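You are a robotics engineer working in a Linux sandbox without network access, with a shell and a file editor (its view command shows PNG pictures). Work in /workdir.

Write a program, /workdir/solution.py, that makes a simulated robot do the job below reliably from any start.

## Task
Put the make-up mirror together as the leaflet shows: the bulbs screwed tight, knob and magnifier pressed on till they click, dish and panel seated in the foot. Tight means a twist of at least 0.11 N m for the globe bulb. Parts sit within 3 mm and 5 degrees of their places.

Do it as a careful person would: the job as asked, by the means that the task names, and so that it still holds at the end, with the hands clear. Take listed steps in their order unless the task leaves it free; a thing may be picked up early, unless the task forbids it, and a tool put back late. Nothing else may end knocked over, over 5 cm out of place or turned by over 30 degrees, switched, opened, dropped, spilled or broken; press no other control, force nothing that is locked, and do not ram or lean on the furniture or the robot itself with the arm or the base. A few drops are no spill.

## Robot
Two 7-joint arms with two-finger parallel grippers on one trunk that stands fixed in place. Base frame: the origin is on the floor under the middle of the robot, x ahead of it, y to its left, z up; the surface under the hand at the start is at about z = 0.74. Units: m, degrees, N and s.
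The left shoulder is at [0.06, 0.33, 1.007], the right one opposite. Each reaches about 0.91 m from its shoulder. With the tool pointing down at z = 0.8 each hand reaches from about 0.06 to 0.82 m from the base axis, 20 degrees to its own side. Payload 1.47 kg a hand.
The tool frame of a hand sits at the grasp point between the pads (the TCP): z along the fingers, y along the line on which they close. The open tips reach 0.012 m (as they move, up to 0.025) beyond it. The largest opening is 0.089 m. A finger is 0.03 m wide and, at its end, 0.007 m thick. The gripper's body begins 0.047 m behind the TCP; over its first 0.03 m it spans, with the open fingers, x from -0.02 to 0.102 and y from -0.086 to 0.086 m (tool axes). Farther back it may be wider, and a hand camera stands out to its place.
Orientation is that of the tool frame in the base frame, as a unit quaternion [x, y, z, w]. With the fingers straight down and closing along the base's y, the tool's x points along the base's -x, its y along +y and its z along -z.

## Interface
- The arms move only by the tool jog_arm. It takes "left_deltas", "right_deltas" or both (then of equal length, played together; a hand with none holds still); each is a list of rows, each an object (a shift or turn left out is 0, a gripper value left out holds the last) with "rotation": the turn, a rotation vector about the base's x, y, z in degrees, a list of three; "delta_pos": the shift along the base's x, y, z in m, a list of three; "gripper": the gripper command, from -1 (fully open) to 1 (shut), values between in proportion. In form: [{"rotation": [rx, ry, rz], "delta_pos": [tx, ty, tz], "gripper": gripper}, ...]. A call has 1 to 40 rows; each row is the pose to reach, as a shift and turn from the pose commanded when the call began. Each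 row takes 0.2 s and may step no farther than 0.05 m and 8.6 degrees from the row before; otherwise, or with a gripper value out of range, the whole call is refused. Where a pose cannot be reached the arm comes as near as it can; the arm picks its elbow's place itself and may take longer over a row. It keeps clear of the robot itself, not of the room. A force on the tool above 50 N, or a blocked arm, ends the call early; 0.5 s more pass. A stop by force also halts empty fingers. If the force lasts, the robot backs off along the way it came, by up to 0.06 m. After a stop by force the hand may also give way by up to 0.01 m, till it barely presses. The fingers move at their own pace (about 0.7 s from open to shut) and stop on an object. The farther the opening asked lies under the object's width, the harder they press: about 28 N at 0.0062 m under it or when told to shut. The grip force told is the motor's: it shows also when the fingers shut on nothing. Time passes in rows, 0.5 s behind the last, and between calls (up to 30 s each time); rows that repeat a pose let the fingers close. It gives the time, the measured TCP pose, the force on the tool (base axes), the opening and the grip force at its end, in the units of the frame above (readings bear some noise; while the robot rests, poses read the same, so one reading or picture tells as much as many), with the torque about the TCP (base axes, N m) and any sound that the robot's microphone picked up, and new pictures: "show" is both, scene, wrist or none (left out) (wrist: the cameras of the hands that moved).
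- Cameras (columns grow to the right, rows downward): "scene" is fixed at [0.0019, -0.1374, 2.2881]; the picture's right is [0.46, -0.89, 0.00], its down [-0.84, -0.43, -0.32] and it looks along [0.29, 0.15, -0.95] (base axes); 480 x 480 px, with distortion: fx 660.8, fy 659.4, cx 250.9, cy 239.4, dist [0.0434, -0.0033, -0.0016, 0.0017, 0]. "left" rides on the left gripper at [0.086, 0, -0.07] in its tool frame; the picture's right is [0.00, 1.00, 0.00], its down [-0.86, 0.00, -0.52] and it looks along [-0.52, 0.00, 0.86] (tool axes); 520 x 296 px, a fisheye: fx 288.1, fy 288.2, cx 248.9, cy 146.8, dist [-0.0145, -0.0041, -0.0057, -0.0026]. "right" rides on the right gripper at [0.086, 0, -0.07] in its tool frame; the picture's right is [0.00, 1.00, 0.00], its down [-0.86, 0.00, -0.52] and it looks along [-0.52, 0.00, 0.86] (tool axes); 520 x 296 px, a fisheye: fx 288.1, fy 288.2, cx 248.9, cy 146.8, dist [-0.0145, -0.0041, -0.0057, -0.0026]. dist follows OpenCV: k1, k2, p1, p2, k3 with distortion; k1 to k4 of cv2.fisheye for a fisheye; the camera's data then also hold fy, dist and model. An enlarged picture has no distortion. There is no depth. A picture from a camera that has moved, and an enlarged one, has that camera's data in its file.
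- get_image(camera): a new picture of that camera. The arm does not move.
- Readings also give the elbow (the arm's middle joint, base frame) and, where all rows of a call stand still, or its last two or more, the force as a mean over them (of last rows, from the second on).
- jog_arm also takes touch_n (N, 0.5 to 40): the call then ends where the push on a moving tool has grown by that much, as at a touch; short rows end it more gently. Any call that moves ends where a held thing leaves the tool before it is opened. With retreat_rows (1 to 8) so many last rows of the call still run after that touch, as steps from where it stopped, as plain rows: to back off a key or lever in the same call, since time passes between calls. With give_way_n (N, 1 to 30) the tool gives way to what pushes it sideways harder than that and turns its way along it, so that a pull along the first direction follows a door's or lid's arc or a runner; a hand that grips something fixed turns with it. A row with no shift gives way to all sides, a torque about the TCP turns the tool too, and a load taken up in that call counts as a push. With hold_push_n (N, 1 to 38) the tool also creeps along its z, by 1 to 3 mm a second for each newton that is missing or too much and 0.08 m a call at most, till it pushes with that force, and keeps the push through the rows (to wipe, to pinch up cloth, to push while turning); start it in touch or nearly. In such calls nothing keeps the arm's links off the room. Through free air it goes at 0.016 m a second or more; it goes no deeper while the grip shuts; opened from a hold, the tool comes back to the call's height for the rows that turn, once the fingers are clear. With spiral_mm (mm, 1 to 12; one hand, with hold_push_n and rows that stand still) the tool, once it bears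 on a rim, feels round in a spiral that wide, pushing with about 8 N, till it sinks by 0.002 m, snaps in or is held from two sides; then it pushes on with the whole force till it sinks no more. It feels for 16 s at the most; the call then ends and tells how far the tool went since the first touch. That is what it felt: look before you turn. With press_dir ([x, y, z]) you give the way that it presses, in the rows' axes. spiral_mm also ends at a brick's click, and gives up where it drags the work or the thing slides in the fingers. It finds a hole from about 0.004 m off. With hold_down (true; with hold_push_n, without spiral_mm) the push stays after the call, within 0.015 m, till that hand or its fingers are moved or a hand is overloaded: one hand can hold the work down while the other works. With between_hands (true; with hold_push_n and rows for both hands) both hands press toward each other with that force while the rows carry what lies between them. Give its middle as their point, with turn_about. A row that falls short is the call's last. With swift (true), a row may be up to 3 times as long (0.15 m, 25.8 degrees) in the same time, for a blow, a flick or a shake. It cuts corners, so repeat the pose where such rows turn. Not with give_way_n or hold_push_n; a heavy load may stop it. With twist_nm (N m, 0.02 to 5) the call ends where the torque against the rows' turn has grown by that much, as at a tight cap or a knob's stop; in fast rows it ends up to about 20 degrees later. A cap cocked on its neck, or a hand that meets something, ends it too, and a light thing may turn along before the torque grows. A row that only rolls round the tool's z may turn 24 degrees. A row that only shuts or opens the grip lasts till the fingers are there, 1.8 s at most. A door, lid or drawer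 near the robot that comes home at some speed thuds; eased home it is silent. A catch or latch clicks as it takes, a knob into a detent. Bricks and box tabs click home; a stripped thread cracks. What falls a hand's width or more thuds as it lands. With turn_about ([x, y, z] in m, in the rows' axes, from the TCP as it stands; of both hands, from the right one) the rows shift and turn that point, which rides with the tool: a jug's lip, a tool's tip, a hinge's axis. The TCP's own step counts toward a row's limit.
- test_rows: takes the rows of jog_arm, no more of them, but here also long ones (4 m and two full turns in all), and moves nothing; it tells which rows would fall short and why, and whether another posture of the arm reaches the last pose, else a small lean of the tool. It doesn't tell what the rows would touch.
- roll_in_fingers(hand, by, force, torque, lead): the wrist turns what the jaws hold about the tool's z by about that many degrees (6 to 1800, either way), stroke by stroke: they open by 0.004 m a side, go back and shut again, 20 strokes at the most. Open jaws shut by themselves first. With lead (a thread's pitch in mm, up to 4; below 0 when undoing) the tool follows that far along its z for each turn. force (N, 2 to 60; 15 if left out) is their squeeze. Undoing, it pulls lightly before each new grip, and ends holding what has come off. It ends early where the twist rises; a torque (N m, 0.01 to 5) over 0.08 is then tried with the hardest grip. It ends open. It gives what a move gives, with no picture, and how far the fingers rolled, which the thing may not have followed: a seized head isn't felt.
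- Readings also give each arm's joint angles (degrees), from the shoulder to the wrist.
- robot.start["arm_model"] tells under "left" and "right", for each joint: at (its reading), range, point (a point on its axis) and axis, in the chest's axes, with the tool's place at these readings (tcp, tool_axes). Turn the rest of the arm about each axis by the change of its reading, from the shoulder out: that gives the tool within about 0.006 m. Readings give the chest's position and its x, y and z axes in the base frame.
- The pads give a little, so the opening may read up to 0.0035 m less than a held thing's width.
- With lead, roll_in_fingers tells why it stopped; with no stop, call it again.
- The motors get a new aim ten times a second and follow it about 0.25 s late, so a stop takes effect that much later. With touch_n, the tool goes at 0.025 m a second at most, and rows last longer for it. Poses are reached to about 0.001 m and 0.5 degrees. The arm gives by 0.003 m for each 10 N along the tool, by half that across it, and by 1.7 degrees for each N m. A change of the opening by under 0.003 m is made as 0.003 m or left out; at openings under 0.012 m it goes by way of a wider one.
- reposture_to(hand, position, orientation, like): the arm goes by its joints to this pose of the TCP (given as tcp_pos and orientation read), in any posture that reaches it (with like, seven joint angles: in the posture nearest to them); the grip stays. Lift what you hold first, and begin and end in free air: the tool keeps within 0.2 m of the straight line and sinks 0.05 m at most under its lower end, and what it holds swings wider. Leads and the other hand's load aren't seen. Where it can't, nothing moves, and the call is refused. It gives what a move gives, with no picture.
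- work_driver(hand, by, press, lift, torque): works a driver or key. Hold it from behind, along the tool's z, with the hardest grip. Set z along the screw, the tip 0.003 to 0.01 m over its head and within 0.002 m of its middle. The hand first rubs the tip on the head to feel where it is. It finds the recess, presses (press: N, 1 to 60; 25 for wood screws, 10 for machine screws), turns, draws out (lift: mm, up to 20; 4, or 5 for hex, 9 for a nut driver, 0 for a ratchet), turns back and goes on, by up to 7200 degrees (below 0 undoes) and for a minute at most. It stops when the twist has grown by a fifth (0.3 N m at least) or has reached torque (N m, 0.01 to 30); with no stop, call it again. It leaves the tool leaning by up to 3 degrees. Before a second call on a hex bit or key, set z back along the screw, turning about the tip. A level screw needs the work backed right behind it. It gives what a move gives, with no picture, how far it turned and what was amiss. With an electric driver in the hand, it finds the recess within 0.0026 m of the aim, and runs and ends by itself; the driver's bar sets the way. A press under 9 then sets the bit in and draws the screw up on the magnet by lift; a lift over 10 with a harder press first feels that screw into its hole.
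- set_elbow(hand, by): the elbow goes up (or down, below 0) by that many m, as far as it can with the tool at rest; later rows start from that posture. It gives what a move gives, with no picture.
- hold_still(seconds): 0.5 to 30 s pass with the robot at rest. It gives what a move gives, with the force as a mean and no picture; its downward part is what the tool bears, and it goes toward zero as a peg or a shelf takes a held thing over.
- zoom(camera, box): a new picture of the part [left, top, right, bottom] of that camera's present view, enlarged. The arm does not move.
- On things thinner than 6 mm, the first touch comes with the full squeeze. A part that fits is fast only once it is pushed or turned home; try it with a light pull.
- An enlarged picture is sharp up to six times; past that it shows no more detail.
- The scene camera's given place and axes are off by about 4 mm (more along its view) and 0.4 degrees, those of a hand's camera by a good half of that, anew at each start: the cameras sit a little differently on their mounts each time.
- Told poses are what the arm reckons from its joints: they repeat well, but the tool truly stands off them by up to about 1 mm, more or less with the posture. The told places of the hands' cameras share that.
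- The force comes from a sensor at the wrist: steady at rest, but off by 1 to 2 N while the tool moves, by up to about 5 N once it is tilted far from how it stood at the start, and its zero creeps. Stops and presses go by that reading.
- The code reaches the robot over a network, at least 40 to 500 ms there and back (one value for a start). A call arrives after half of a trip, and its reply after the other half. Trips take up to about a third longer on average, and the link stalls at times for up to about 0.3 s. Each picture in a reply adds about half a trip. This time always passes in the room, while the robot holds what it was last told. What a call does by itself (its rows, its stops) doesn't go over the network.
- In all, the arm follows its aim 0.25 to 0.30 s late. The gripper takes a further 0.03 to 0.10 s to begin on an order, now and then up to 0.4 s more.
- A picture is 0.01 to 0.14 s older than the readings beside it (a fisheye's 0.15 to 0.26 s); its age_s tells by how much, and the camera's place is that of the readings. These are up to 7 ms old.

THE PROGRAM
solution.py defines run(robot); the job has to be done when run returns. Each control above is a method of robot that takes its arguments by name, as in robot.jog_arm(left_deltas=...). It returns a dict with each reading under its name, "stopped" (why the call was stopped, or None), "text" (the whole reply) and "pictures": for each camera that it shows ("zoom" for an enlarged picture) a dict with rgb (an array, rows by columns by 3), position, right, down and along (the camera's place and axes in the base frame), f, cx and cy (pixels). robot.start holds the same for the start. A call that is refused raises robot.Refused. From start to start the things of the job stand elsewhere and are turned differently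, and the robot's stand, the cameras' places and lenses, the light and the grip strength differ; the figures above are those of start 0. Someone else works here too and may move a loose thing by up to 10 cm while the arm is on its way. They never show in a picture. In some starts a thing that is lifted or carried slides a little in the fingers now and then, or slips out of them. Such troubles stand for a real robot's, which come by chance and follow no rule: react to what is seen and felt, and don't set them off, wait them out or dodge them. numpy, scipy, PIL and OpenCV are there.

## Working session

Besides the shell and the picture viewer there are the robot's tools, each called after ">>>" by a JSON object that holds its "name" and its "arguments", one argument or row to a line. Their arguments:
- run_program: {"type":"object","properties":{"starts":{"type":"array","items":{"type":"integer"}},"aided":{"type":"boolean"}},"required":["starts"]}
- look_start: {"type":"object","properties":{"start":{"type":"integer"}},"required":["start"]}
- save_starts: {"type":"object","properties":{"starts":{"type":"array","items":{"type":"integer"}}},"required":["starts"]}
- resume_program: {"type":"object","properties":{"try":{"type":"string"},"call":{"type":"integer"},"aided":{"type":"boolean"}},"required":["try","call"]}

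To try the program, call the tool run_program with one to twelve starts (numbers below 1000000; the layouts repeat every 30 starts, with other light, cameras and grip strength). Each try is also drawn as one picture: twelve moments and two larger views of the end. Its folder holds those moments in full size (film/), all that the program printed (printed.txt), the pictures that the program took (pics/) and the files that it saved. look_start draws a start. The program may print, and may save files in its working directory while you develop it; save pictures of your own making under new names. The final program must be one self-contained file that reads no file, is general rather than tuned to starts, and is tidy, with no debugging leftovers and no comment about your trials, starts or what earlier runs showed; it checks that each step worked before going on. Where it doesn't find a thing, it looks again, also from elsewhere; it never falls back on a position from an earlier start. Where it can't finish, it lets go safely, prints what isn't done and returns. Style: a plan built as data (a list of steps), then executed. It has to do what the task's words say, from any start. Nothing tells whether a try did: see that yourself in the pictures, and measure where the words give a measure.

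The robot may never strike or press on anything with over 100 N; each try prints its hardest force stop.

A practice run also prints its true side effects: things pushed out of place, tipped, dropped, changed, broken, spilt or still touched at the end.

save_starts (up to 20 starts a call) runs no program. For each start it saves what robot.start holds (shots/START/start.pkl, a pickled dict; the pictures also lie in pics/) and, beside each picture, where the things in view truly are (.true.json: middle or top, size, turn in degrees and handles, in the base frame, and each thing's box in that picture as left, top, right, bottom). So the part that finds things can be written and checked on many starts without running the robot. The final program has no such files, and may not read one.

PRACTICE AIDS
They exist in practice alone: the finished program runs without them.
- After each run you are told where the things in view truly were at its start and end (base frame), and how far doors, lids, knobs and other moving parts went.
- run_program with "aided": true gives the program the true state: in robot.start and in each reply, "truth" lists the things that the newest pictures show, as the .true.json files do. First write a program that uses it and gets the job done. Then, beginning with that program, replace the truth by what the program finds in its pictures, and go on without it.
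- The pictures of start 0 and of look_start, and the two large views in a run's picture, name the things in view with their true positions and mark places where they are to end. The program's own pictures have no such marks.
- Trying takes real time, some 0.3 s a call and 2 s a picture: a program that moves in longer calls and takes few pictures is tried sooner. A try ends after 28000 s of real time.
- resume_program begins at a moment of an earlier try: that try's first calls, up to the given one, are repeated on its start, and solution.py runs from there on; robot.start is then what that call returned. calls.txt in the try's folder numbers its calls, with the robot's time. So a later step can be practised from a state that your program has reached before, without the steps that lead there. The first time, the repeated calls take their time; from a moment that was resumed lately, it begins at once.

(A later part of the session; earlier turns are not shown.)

```bash
cd /workdir/dev; wc -l src/*.py; cat go.sh build.sh ed.py L.sh
```

```text
   232 src/10_geometry.py
   490 src/20_arm.py
   253 src/30_view.py
    92 src/40_kinds.py
   168 src/50_room.py
   170 src/60_looking.py
   204 src/70_handling.py
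   426 src/80_steps.py
    93 src/90_plan.py
  2128 total
#!/bin/bash
# go.sh [run:step[:stop] ...] : build with the harness ; STOP=n env for plain runs
cd /workdir/dev; R=""
for a in "$@"; do IFS=: read r s e <<< "$a"; R="$R('$r',$s,${e:-99}),"; echo -n "$r "; grep "== step $s " /workdir/runs/$r/log.txt; done
echo "RESUME=[$R]; STOP=${STOP:-99}" > cfg.py
sh build.sh dev.py; python3 -m py_compile /workdir/solution.py
#!/bin/sh
# usage: build.sh [extra dev files...]
cd /workdir/dev; cat src/*.py "$@" > /workdir/solution.py
"""tiny helper: rep(file, old, new)"""
import glob
def rep(f, old, new, n=1):
    p = glob.glob(f'/workdir/dev/src/{f}*.py')[0] if f[0].isdigit() else f'/workdir/dev/{f}'
    s = open(p).read()
    assert s.count(old) == n, (f, s.count(old), old[:70])
    open(p, 'w').write(s.replace(old, new))
def func(f, name, new):
    """replace the def (function or method) called name by new"""
    import re
    p = glob.glob(f'/workdir/dev/src/{f}*.py')[0]
    L = open(p).read().split('\n')
    idx = [i for i, l in enumerate(L) if re.match(r'\s*(def|class) ' + name + r'\b', l)]
    assert len(idx) == 1, (name, idx)
    i = idx[0]; ind = len(L[i]) - len(L[i].lstrip()); j = i + 1
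    while j < len(L) and (not L[j].strip() or len(L[j]) - len(L[j].lstrip()) > ind): j += 1
    while not L[j - 1].strip(): j -= 1
    if not new:
        while j < len(L) and not L[j].strip(): j += 1
    L[i:j] = new.strip('\n').split('\n') if new else []
    open(p, 'w').write('\n'.join(L))
#!/bin/sh
# L.sh start [grep pattern] : log of the newest run of that start without the move lines
d=$(ls -d /workdir/runs/*_start$1 | tail -1); echo $d; grep -v '^   \.' $d/log.txt | cut -c1-${2:-220}
```

```bash
cd /workdir/dev; cat src/10_geometry.py src/20_arm.py
```

```text
"""Puts the lighted make-up mirror together in the order of its leaflet.

The hand cameras find every part by fitting its outline to the edges in their pictures; the
parts are looked at again just before each grasp and each fit. Lengths are in m, angles in
degrees (joint angles in radians), forces in N.
"""
import heapq
from contextlib import suppress
from dataclasses import dataclass
from itertools import product

import cv2
import numpy as np
from scipy.ndimage import map_coordinates, maximum_filter
from scipy.optimize import least_squares
from scipy.spatial.transform import Rotation

X, Y, Z = np.eye(3)


class Trouble(Exception):
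    """A step did not work; it may be tried again."""


class NoRoom(Trouble):
    """None of the ways to do a thing is within reach and clear."""


# ------------------------------------------------------------------------------- geometry

def unit(v):
    v = np.asarray(v, float)
    return v / np.linalg.norm(v, axis=-1, keepdims=True)


def distance(a, b):
    return float(np.linalg.norm(np.subtract(a, b)))


def angle_between(a, b):
    return float(np.degrees(np.arccos(np.clip(unit(a) @ unit(b), -1, 1))))


def turn(axis, degrees):
    return Rotation.from_rotvec(unit(axis) * degrees, degrees=True).as_matrix()


def heading(azimuth, elevation=0.0):
    a, e = np.radians([azimuth, elevation])
    return np.array([np.cos(a) * np.cos(e), np.sin(a) * np.cos(e), np.sin(e)])


def azimuth_of(v):
    return float(np.degrees(np.arctan2(v[1], v[0])))


def axes(z, x):
    """The orientation with this z axis and with its x axis as near to x as can be."""
    z = unit(z)
    x = unit(x - z * (z @ x))
    return np.column_stack([x, np.cross(z, x), z])


class Pose:
    """A place and an orientation. Called with points, it takes them out of its own frame."""

    def __init__(self, p=(0, 0, 0), R=np.eye(3)):
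        self.p, self.R = np.array(p, float), np.array(R, float)
        self.x, self.y, self.z = self.R.T

    def __call__(self, points):
        return np.asarray(points, float) @ self.R.T + self.p

    def __matmul__(self, other):
        return Pose(self(other.p), self.R @ other.R)

    def inv(self):
        return Pose(-self.p @ self.R, self.R.T)

    def shifted(self, by):
        return Pose(self.p + by, self.R)

    def turned(self, axis, degrees, about):
        R = turn(axis, degrees)
        return Pose(about + R @ (self.p - about), R @ self.R)

    def nudged(self, six):
        """Shifted by six[:3] and turned by the rotation vector six[3:] (rad), in its own axes."""
        return self @ Pose(six[:3], Rotation.from_rotvec(six[3:]).as_matrix())

    def turn_to(self, other):
        return Rotation.from_matrix(other.R @ self.R.T).as_rotvec(degrees=True)

    def toward(self, other, share):
        R = Rotation.from_rotvec(self.turn_to(other) * share, degrees=True).as_matrix()
        return Pose(self.p + share * (other.p - self.p), R @ self.R)


def is_near(a, b, metres, degrees):
    return distance(a.p, b.p) < metres and np.linalg.norm(a.turn_to(b)) < degrees


def flat(p, azimuth):
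    return Pose(p, turn(Z, azimuth))


class Solid:
    """A box, a cylinder round its z axis or a ball: round in none, two or three axes."""

    def __init__(self, pose, half, rounded=0, rims=(-1, 1)):
        self.pose, self.half, self.rounded, self.rims = pose, np.array(half, float), rounded, rims
        self.reach = np.abs(pose.R) @ self.half if rounded < 3 else self.half

    def moved(self, pose, grown=0.0):
        return Solid(pose @ self.pose, self.half + grown, self.rounded)

    def distance(self, points):
        local = (points - self.pose.p) @ self.pose.R
        d = np.abs(local) - self.half
        if self.rounded:
            d = d[:, self.rounded - 1:]
            d[:, 0] = np.linalg.norm(local[:, :self.rounded], axis=1) - self.half[0]
        return np.linalg.norm(np.maximum(d, 0), axis=1) + np.minimum(d.max(axis=1), 0)

    def hides(self, points, eye):
        """Which of the points cannot be seen from the eye because of this solid."""
        start, way = (points - self.pose.p) @ self.pose.R, (eye - points) @ self.pose.R + 1e-12
        half, k = np.maximum(self.half - 0.0002, 0), self.rounded
        ends = (-half - start) / way, (half - start) / way
        enter, leave = np.minimum(*ends), np.maximum(*ends)
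        if k:
            a, b = (way[:, :k] ** 2).sum(axis=1), (start * way)[:, :k].sum(axis=1)
            c = (start[:, :k] ** 2).sum(axis=1) - half[0] ** 2
            root = np.sqrt(np.maximum(b * b - a * c, 0))
            enter[:, 0], leave[:, 0] = (-b - root) / a, (-b + root) / a
        return np.maximum(enter.max(axis=1), 0) < np.minimum(leave.min(axis=1), 1)

    def outline(self, eye):
        """Points along the edges and the contour as seen from the eye, and their directions."""
        eye, (x, y, z) = self.pose.inv()(eye), self.half
        if self.rounded == 3:
            share = (x / np.linalg.norm(eye)) ** 2
            points, ways = circle(x * np.sqrt(max(1 - share, 0.01)))
            R = axes(eye, np.array([0.8, 0.53, 0.28]))
            parts = [(points @ R.T + share * eye, ways @ R.T)]
        elif self.rounded == 2:
            points, ways = circle(x)
            parts = [(points + end * Z, ways) for end in {rim * z for rim in self.rims}]
            spread = np.degrees(np.arccos(min(1.0, x / (np.hypot(*eye[:2]) + 1e-9))))
            sides = [x * heading(azimuth_of(eye) + s * spread) for s in (-1, 1) if z and spread]
            parts += [stroke(side - z * Z, side + z * Z) for side in sides]
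        else:
            corners = lattice(*[sorted({-h, h}) for h in self.half])
            parts = [stroke(a, b) for i, a in enumerate(corners) for b in corners[:i]
                     if np.count_nonzero(a - b) == 1]
        points, ways = map(np.vstack, zip(*parts, np.empty((2, 0, 3))))
        return self.pose(points), ways @ self.pose.R.T


class Spindle:
    """A surface that is turned round the z axis; its profile is rows of z and radius."""

    def __init__(self, *profile):
        corners = np.array(profile)
        self.z = np.arange(corners[0, 0], corners[-1, 0], 0.0009)
        self.radius = np.interp(self.z, *corners.T)
        self.slope = np.gradient(self.radius, self.z)

    def outline(self, eye):
        """Points along its contour as seen from the eye, and their directions."""
        cos = (self.radius + self.slope * (eye[2] - self.z)) / (np.hypot(*eye[:2]) + 1e-9)
        z, radius, slope, cos = np.tile([self.z, self.radius, self.slope, cos], 2)
        around = np.arctan2(eye[1], eye[0]) + np.repeat([-1, 1], len(self.z)) * np.arccos(cos.clip(-1, 1))
        normals = np.column_stack([np.cos(around), np.sin(around), -slope])
        points = np.column_stack([radius[:, None] * normals[:, :2], z])
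        return points[abs(cos) < 1], unit(np.cross(normals, points - eye)[abs(cos) < 1])


def stroke(a, b):
    count = int(np.ceil(np.sqrt(distance(a, b) / 0.0004)))
    shares = 0.04 + 0.92 * (np.arange(count) + 0.5) / count
    return a + np.outer(shares, np.subtract(b, a)), np.tile(unit(np.subtract(b, a)), (count, 1))


def circle(radius):
    around = np.linspace(0, 2 * np.pi, int(np.sqrt(radius / 1e-5)), endpoint=False)
    spokes = np.column_stack([np.cos(around), np.sin(around), 0 * around])
    return radius * spokes, np.cross(Z, spokes)


def block(xs, ys, zs=(0, 0)):
    low, high = np.array([xs, ys, zs], float).T
    return Solid(Pose((low + high) / 2), np.abs(high - low) / 2)


def drum(radius, zs=(0, 0), at=(0, 0), rims=(-1, 1)):
    return Solid(Pose([*at, np.mean(zs)]), (radius, radius, np.ptp(zs) / 2), 2, rims)


def ball(radius, at=(0, 0, 0)):
    return Solid(Pose(at), (radius,) * 3, 3)


def gaps(balls, solids, most):
    """How near the balls (rows of x, y, z, radius) come to each solid, or most if no nearer."""
    points, radii = balls[:, :3], balls[:, 3]
    low, high = (points - radii[:, None]).min(axis=0), (points + radii[:, None]).max(axis=0)
    middles = np.array([solid.pose.p for solid in solids])
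    reaches = np.array([solid.reach for solid in solids])
    result = np.full(len(solids), most)
    for i in np.flatnonzero((np.maximum(low - middles, middles - high) - reaches).max(axis=1) < most):
        result[i] = min(most, (solids[i].distance(points) - radii).min())
    return result


def gap(balls, solids, most=0.06):
    return gaps(balls, solids, most).min()


def balls_at(points, radius=0.0):
    points = np.atleast_2d(points)
    return np.column_stack([points, np.broadcast_to(radius, len(points))])


def carried(pose, balls):
    return balls_at(pose(balls[:, :3]), balls[:, 3])


def lattice(xs, ys, zs):
    return np.stack(np.meshgrid(xs, ys, zs, indexing="ij"), axis=-1).reshape(-1, 3)


# ------------------------------------------------------------------------- the robot's body

FULL_OPENING = 0.089
CAMERA_ON_TOOL = Pose([0.086, 0, -0.07], axes([-0.516, 0, 0.8565], Y))


def fingertip(opening):
    """How far the fingertips reach beyond the TCP; they swing on links."""
    return np.sqrt(0.057 ** 2 - (opening / 2 - 0.008) ** 2) - 0.0315


def finger_points(opening):
    """Points on the finger of the tool's +y side: pad, rib, pivots and knuckle."""
    y, z = opening / 2, fingertip(opening)
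    knuckle = np.interp(opening, [0, 0.033, FULL_OPENING], [0.052, 0.068, 0.087])
    behind = np.interp(opening, [0, 0.033, FULL_OPENING], [0.038, 0.045, 0.068])
    return np.vstack([
        lattice(np.linspace(-0.0155, 0.0155, 13), [y, y + 0.0035, y + 0.007], [z]),
        lattice(np.linspace(-0.0155, 0.0155, 5), [y, y + 0.007], z - np.linspace(0.006, 0.04, 6)),
        lattice(np.linspace(-0.008, 0.008, 5), [y + 0.0135], z - np.linspace(0.01, 0.04, 5)),
        lattice([-0.014, 0.014], [y + 0.018], [z - 0.045]),
        lattice([-0.011, 0.011], [y + 0.025], [z - 0.052]),
        lattice([-0.011, 0.011], [y + 0.033], [z - 0.06]),
        lattice([-0.007, 0.007], [knuckle], [-behind, -behind - 0.006])])


def finger_edges(opening):
    """The straight edges of the fingers that the camera sees against the room."""
    y, z = opening / 2 + 0.0001, fingertip(opening)
    ends = np.array([[[-0.0105, y, z - 0.0009], [0.0105, y, z - 0.0009]],
                     [[-0.015, y, z - 0.028], [-0.015, y, z - 0.005]],
                     [[0.0156, y + 0.00695, z - 0.016], [0.0156, y + 0.00695, z - 0.004]],
                     [[0.015, y + 0.003, z - 0.0014], [0.015, y + 0.006, z - 0.0014]]])
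    return tuple(map(np.vstack, zip(*[stroke(*pair) for pair in (*ends, *ends * [1, -1, 1])])))


def finger_solids(opening):
    """The fingers as they stand in the camera's way."""
    y, z = opening / 2, fingertip(opening)
    parts = [(0.016, y, y + 0.007, z - 0.045, z), (0.009, y + 0.007, y + 0.0135, z - 0.045, z - 0.009),
             (0.016, y - 0.001, y + 0.028, z - 0.075, z - 0.036)]
    return [block((-x, x), (s * inner, s * outer), zs) for x, inner, outer, *zs in parts
            for s in (-1, 1)]


PALM = np.vstack([
    balls_at(lattice([-0.012, 0.012], np.linspace(-0.042, 0.042, 6), [-0.057, -0.075]), 0.012),
    balls_at(lattice([0], np.linspace(-0.022, 0.022, 3), [-0.095, -0.12]), 0.031),
    balls_at(lattice([0], [0], np.linspace(-0.14, -0.26, 7)), 0.045),
    balls_at(lattice([-0.052], [-0.017, 0, 0.017], [-0.086, -0.101, -0.116]), 0.006),
    balls_at([[0.093, 0, -0.083], [0.07, 0, -0.097], [0.05, 0, -0.11]], [0.023, 0.009, 0.009])])


def hand_balls(opening):
    finger = finger_points(opening)
    return np.vstack([balls_at(finger), balls_at(finger * [1, -1, 1]), PALM])


class Chain:
    """Kinematics of one arm, for many postures at once."""

    def __init__(self, start, side):
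        model = start["arm_model"][side]
        chest = Pose(start["chest position"], np.transpose(start["chest axes"]))
        self.zero = np.radians(model["at"])
        self.low, self.high = np.radians(model["range"]).T
        self.low[3] = np.radians(25)    # the arm will not straighten its elbow any farther
        self.points = chest(model["point"])
        self.axes = unit(np.array(model["axis"]) @ chest.R.T)
        self.tool = chest @ Pose(model["tcp"], axes(model["tool_axes"][2], model["tool_axes"][0]))
        self.cross = np.array([np.cross(np.eye(3), axis) for axis in self.axes])

    def forward(self, q):
        """Tool places, tool orientations, joint places and joint axes."""
        d = (np.atleast_2d(q) - self.zero)[..., None, None]
        turns = np.eye(3) + np.sin(d) * self.cross + (1 - np.cos(d)) * (self.cross @ self.cross)
        R, shift = np.tile(np.eye(3), (len(d), 1, 1)), np.zeros((len(d), 3))
        points, directions = np.empty((2, len(d), 7, 3))
        for i in range(7):
            points[:, i], directions[:, i] = R @ self.points[i] + shift, R @ self.axes[i]
            R = R @ turns[:, i]
            shift = points[:, i] - R @ self.points[i]
        return R @ self.tool.p + shift, R @ self.tool.R, points, directions

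    def pose(self, q):
        p, R = self.forward(q)[:2]
        return Pose(p[0], R[0])

    def solve(self, pose, seeds, rounds=25):
        """Postures that reach the pose, each with the third joint of its seed; which do."""
        q = np.array(seeds, float)
        for _ in range(rounds):
            p, R, points, directions = self.forward(q)
            spin = Rotation.from_matrix(pose.R @ R.transpose(0, 2, 1)).as_rotvec()
            error = np.hstack([pose.p - p, 0.3 * spin])
            size = np.linalg.norm(error, axis=1)
            if size.max() < 1e-4:
                break
            J = np.concatenate([np.cross(directions, p[:, None] - points), 0.3 * directions], 2)
            J[:, 2] = 0
            damping = (1e-6 + 0.01 * size)[:, None, None] * np.eye(6)
            normal = J.transpose(0, 2, 1) @ J + damping
            step = (J @ np.linalg.solve(normal, error[..., None]))[..., 0]
            q += step / np.maximum(1, np.abs(step).max(axis=1, keepdims=True) / 0.5)
        return q, size < 3e-4

    def slack(self, q):
        """Degrees left to the nearest end of a joint."""
        return np.degrees(np.minimum(q - self.low, self.high - q).min(axis=-1))

    def postures(self, pose):
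        toward = pose.p - 0.25 * pose.z - self.points[0]
        swing = np.radians(azimuth_of(toward)) * np.sign(self.axes[0, 2])
        seeds = [[swing - third, 0.2, third, 2.0, fifth, sixth, 0]
                 for third in np.radians(np.arange(-60, 61, 15))
                 for fifth, sixth in ((0, 1.2), (1.8, 1.4), (-1.8, 1.4), (0, -0.8))]
        q, good = self.solve(pose, seeds)
        q[:, ::2] = (q[:, ::2] + np.pi) % (2 * np.pi) - np.pi
        q = q[good & (self.slack(q) > 4)]
        return q[np.unique(np.round(q, 1) + 0.0, axis=0, return_index=True)[1]]

    def link_balls(self, q):
        """Balls round the upper arm, elbow, forearm and wrist; the joints bulge outward."""
        _, _, points, directions = self.forward(q)
        shoulder, elbow, wrist = points[0, [1, 3, 5]]
< truncated lines 358-413 >
    # Straight moves.

    def play(self, rows, **options):
        """Plays rows of (pose, opening or None). Returns the reply of the last call."""
        for first in range(0, len(rows), 40):
            deltas = []
            for pose, opening in rows[first:first + 40]:
                deltas.append({"delta_pos": (pose.p - self.aim.p).tolist(),
                               "rotation": self.aim.turn_to(pose).tolist()})
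                if opening is not None:
                    deltas[-1]["gripper"] = float(np.clip(1 - 2 * opening / FULL_OPENING, -1, 1))
            reply = self.call("jog_arm", **{self.side + "_deltas": deltas}, **options)
            if "out of reach" in reply["text"]:
                self.aim = self.pose
                raise Trouble(f"the {self.side} hand fell short of a pose")
            if reply["stopped"]:
                self.aim = self.pose
                if not options:
                    raise Trouble(f"the {self.side} hand was stopped: {reply['stopped']}")
                break
            self.aim = pose
        return reply

    def line(self, goal, step=0.025, swing=7.0, opening=None, **options):
        """Goes straight to the goal, by at most step and swing in each row."""
        rows = max(1.0, distance(goal.p, self.aim.p) / step,
                   np.linalg.norm(self.aim.turn_to(goal)) / swing)
        shares = np.linspace(0, 1, int(np.ceil(rows)) + 1)[1:]
        return self.play([(self.aim.toward(goal, s), opening) for s in shares], **options)

    def shift(self, by, **options):
        return self.line(self.aim.shifted(by), **options)

    def settle_at(self, goal, **options):
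        """Goes to the goal through free air and takes up what the servo leaves over."""
        self.aim = self.pose
        self.line(goal, **options)
        if distance(goal.p, self.pose.p) > 0.0005:
            self.shift(goal.p - self.pose.p)
        self.aim = self.pose

    def touch(self, by, force, step=0.002):
        """Feels its way along a shift. Tells whether it met something."""
        return bool(self.shift(by, step=step, touch_n=force)["stopped"])

    def push(self, force, rows=8, **options):
        """Presses with that force, along the tool unless the options give another way."""
        self.play([(self.aim, None)] * rows, hold_push_n=force, **options)
        self.aim = self.pose

    def bear(self, force, tolerance=1.5):
        """Shifts the hand, which holds something fixed, till it reads that force."""
        for _ in range(10):
            if distance(force, self.force) > tolerance:
                self.shift(np.clip((self.force - force) / 2500, -0.004, 0.004))

    def open(self, opening):
        return self.play([(self.aim, opening)])

    def grip(self, width):
        """Shuts the fingers and checks that they hold something of that width."""
        self.open(0)
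        self.width = width
        if not self.holds():
            raise Trouble(f"the fingers stopped at {self.opening:.4f} m, not at {width} m")

    def holds(self):
        return -0.004 < self.opening - self.width < 0.002

    def take_over(self, thing):
        """Notes that the thing is in the fingers; they draw a light one to their middle."""
        self.held = thing
        thing.put(thing.pose, self)
        if thing.kind.small:
            thing.local.p[1] = 0

    def release(self, carrier=None, by=0.009):
        """Opens a little and leaves what it held to stand, or to go with the carrier."""
        if self.held:
            self.held.put(self.held.pose, carrier)
        self.held, self.aim = None, self.pose
        self.open(min(self.width + by, FULL_OPENING))

    def withdraw(self):
        """Goes back to the free pose from which it came."""
        self.aim = self.pose
        if self.way_out and distance(self.way_out.p, self.pose.p) > 0.003:
            self.line(self.way_out, step=0.015)
        self.way_out = None

    # Moves through free air.

    def solids(self):
        """This arm as the other one has to keep clear of it."""
        shoulder = self.chain.points[0]
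        hand = balls_at([[0, 0, 0.005], [0, 0.03, -0.06], [0, -0.03, -0.06], [0.09, 0, -0.085],
                         [-0.01, 0, -0.11], [0, 0, -0.17], [0, 0, -0.23]],
                        [0.02 + self.opening / 2, 0.035, 0.035, 0.025, 0.055, 0.048, 0.048])
        balls = np.vstack([self.chain.link_balls(self.q), carried(self.pose, hand)])
        return [ball(row[3], row[:3]) for row in balls] + [self.column, ball(0.11, shoulder)]

    def obstacles(self, skip=()):
        return self.room.solids([*skip, self.held]) + self.other.solids()

    def balls(self, opening=None, loaded=True):
        """The hand and what it holds, in the tool frame."""
        hand = hand_balls(self.opening if opening is None else opening)
        if not (self.held and loaded):
            return hand
        return np.vstack([hand, carried(self.held.local, self.held.kind.balls())])

    def link_gap(self, q, solids):
        links = self.chain.link_balls(q)
        return min(gap(links, solids), gap(links[-7:], [self.column]))

    def posture(self, poses, skip=()):
        """The cost and the joints of the best posture from which to follow these poses."""
        track = [self.chain.postures(poses[0])]
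        if not len(track[0]):
            return np.inf, None
        good = np.ones(len(track[0]), bool)
        for pose in poses[1:]:
            q, solved = self.chain.solve(pose, track[-1])
            good &= solved & (self.chain.slack(q) > 4) & (np.abs(q - track[-1]).max(axis=1) < 1.2)
            track.append(q)
        solids, best = self.obstacles(skip), (np.inf, None)
        for way in np.stack(track, axis=1)[good]:
            room = min(self.link_gap(q, solids) for q in way[[0, len(way) // 2, -1]])
            elbow = self.chain.forward(way)[2][:, 3, 2].min()
            cost = (np.abs(way[0] - self.q) @ [0.4, 0.4, 0.3, 0.3, 0.3, 0.3, 0.1]
                    + 60 * max(0.0, 0.04 - room) + 8 * max(0.0, 1.2 - elbow) + 0.5 * abs(way[0, 2])
                    + 0.08 * max(0.0, 15 - self.chain.slack(way * [1, 1, 1, 1, 1, 1, 0]).min())
                    + (len(poses) > 1) * 8 * max(0.0, 0.45 - np.abs(way[:, 5]).min()))
            if room > 0.01 and cost < best[0]:
                best = (cost, way[0])
        return best

    def can_follow(self, poses):
        """Whether straight moves take the hand through these poses from its present posture."""
        q = self.q[None]
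        for pose in poses:
            q, solved = self.chain.solve(pose, q)
            if not solved[0] or self.chain.slack(q[0]) < 2:
                return False
        return True

    def rate(self, options, opening=None, skip=()):
        """Of options, each a cost and a row of poses, the cheapest that the arm can follow
        without touching anything; what it holds has to be clear only at the first pose.
        Returns the whole cost, the poses and the posture to begin in."""
        hands = self.balls(opening), self.balls(opening, loaded=False)
        solids, rated, best = self.obstacles(skip), [], (np.inf, None, None)
        for cost, poses in options:
            room = np.full(len(solids), 0.012)
            for i in reversed(range(len(poses))):
                room = np.minimum(room, gaps(carried(poses[i], hands[i > 0]), solids, 0.012))
                if room.min() < 0.001:
                    break
            else:
                again = sum(is_near(end, poses[-1], 0.01, 18) for end in self.failed)
                rated.append((cost + 3 * ((1 - room / 0.012) ** 2).sum() + 2 * again, poses))
        for cost, poses in sorted(rated, key=lambda option: option[0]):
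            if cost + 0.5 < best[0]:
                extra, q = self.posture(poses, skip)
                if cost + extra < best[0]:
                    best = (cost + extra, poses, q)
        return best

    def leg_is_clear(self, a, b, solids, hand, margins):
        count = 2 + int(np.abs(b - a).max() / 0.05)
        way = np.linspace(a, b, count)
        places, orientations = self.chain.forward(way)[:2]
        chord = np.linspace(places[0], places[-1], count)
        if (np.linalg.norm(places - chord, axis=1).max() > 0.16
                or places[:, 2].min() < min(places[[0, -1], 2].min() - 0.012, TABLE + 0.2)
                or places[:, 2].min() < places[[0, -1], 2].min() - 0.035):
            return False
        for i in np.argsort(np.abs(np.arange(count) - count / 2)):
            if (gap(carried(Pose(places[i], orientations[i]), hand), solids, 0.022) < margins[0]
                    or i % 2 and self.link_gap(way[i], solids) < margins[1]):
                return False
        return True

    def stations(self, goal, scatter):
        """Postures beside the direct way to the goal posture: raised ones, drawn back ones and
        so many more that are scattered round each."""
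        chance = np.random.default_rng(len(self.failed))
        for between in np.linspace(self.q, goal, 5):
            pose = self.chain.pose(between)
            home = unit((self.chain.points[0] + 0.25 * X - pose.p) * [1, 1, 0])
            for by in (0.05 * Z, 0.12 * Z, 0.22 * Z, -0.07 * pose.z, 0.06 * Z + 0.1 * home,
                       0.15 * Z + 0.18 * home, 0.1 * Z - 0.1 * X,
                       *chance.uniform([-0.25, -0.2, 0], [0.05, 0.2, 0.22], (scatter, 3))):
                q, solved = self.chain.solve(pose.shifted(by), [between])
                if solved[0] and self.chain.slack(q[0]) > 4:
                    yield q[0]

    def route(self, goal):
        """The shortest clear chain of postures to the goal posture."""
        solids, hand = self.obstacles(), self.balls()
        ends = min(gap(carried(self.chain.pose(q), hand), solids) for q in (self.q, goal))
        margins = (min(0.022, ends - 0.2 * abs(ends) - 0.001),
                   min(0.008, self.link_gap(self.q, solids) - 0.003))

        def is_clear(a, b):
            return self.leg_is_clear(a, b, solids, hand, margins)

        if is_clear(self.q, goal):
            return [goal]
        for scatter in (0, 10, 35):
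            stations = [self.q, goal, *[q for q in self.stations(goal, scatter) if is_clear(q, q)]]
            queue, reached = [(0.0, 0.0, [0])], set()
            while queue:
                _, length, way = heapq.heappop(queue)
                here = stations[way[-1]]
                if way[-1] in reached or len(way) > 1 and not is_clear(stations[way[-2]], here):
                    continue
                if way[-1] == 1:
                    return [stations[i] for i in way[1:]]
                reached.add(way[-1])
                for i in set(range(len(stations))) - reached:
                    longer = length + 0.4 + distance(here, stations[i])
                    heapq.heappush(queue, (longer + distance(stations[i], goal), longer, way + [i]))
        raise NoRoom(f"there is no clear way for the {self.side} arm")

    def swing_to(self, q, pose=None, splits=3):
        """Goes by the joints to a posture; in smaller legs where the robot refuses a long one."""
        goal = pose or self.chain.pose(q)
        try:
            reply = self.call("reposture_to", hand=self.side, position=goal.p.tolist(),
                              orientation=Rotation.from_matrix(goal.R).as_quat().tolist(),
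                              like=np.degrees(q).tolist())
        except Trouble:
            if not splits:
                raise
            self.swing_to((self.q + q) / 2, None, splits - 1)
            return self.swing_to(q, pose, splits - 1)
        self.aim = self.pose
        if reply["stopped"]:
            raise Trouble(f"the {self.side} arm was stopped: {reply['stopped']}")

    def travel(self, pose, q):
        """Goes to the pose by the joints, round everything known to be in the room."""
        self.way_out = None
        for station in self.route(q)[:-1]:
            self.swing_to(station)
        self.swing_to(q, pose)

    def go(self, options, opening=None, skip=()):
        """Travels to the beginning of the best of the options and returns its poses."""
        _, poses, q = self.rate(options, opening, skip)
        if poses is None:
            raise NoRoom(f"the {self.side} hand has no room")
        self.chosen = poses[-1]
        if opening is not None and opening < self.opening - 0.002:
            self.open(opening)
        self.travel(poses[0], q)
        if opening is not None and opening > self.opening + 0.002:
            self.open(opening)
        self.way_out = poses[0]
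        return poses

    def park(self):
        """Goes up and aside, out of the way of the work and of the other arm."""
        y = {"left": 0.5, "right": -0.25}[self.side]
        self.go([(0, [Pose([0.33, y, 1.08], axes(-Z, heading(azimuth)))])
                 for azimuth in range(0, 360, 45)])

    # The camera.

    def aim_camera(self, target, places, rolls=(0, 160, 180, 200)):
        """Brings the camera to one of the places, each with its cost, and turns it on the target."""
        self.go([(cost, [Pose(place, axes(target - place, np.cross(target - place, heading(roll))))
                         @ CAMERA_ON_TOOL.inv()]) for cost, place in places for roll in rolls])

    def calibrate(self):
        """Finds how the camera sits on its mount, from where it sees the hand's own fingers."""
        views = []
        for opening, sides in ((0.033, [[1, -1]]), (FULL_OPENING, [[1], [-1]])):
            self.open(opening)
            edges = finger_edges(self.opening)[0]
            views += [self.view(self.pose(edges[np.isin(np.sign(edges[:, 1]), side)]))
                      for side in sides]
        for view in views:
            view.screens = []
        told, fingers = views[0].told, OwnFingers("fingers", [], [], [])
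        found = fit(fingers, told, views, [0.002, 0.002, 0.004, 0.25, 0.25, 0.25], reach=0.004)
        if found.match < 0.6:
            raise Trouble(f"the {self.side} camera does not see its fingers clearly")
        self.lens = found.pose.inv() @ told

    def view(self, around=None):
        """A picture of this hand's camera: all of it, or enlarged to hold these points."""
        if not self.still:
            self.rest()
        if around is None:
            picture = self.call("get_image", camera=self.side)["pictures"][self.side]
            return View(picture, self)
        whole = self.first_picture
        height, width = whole["rgb"].shape[:2]
        pixels = project(whole, (self.pose @ CAMERA_ON_TOOL @ self.lens).inv()(around))
        low, high = pixels.min(axis=0), pixels.max(axis=0)
        half = np.minimum(max(44.0, (high - low).max() / 2), [width / 2, height / 2])
        middle = np.clip((low + high) / 2, half, [width, height] - half)
        box = np.round(np.concatenate([middle - half, middle + half])).astype(int).tolist()
        return View(self.call("zoom", camera=self.side, box=box)["pictures"]["zoom"], self)
```

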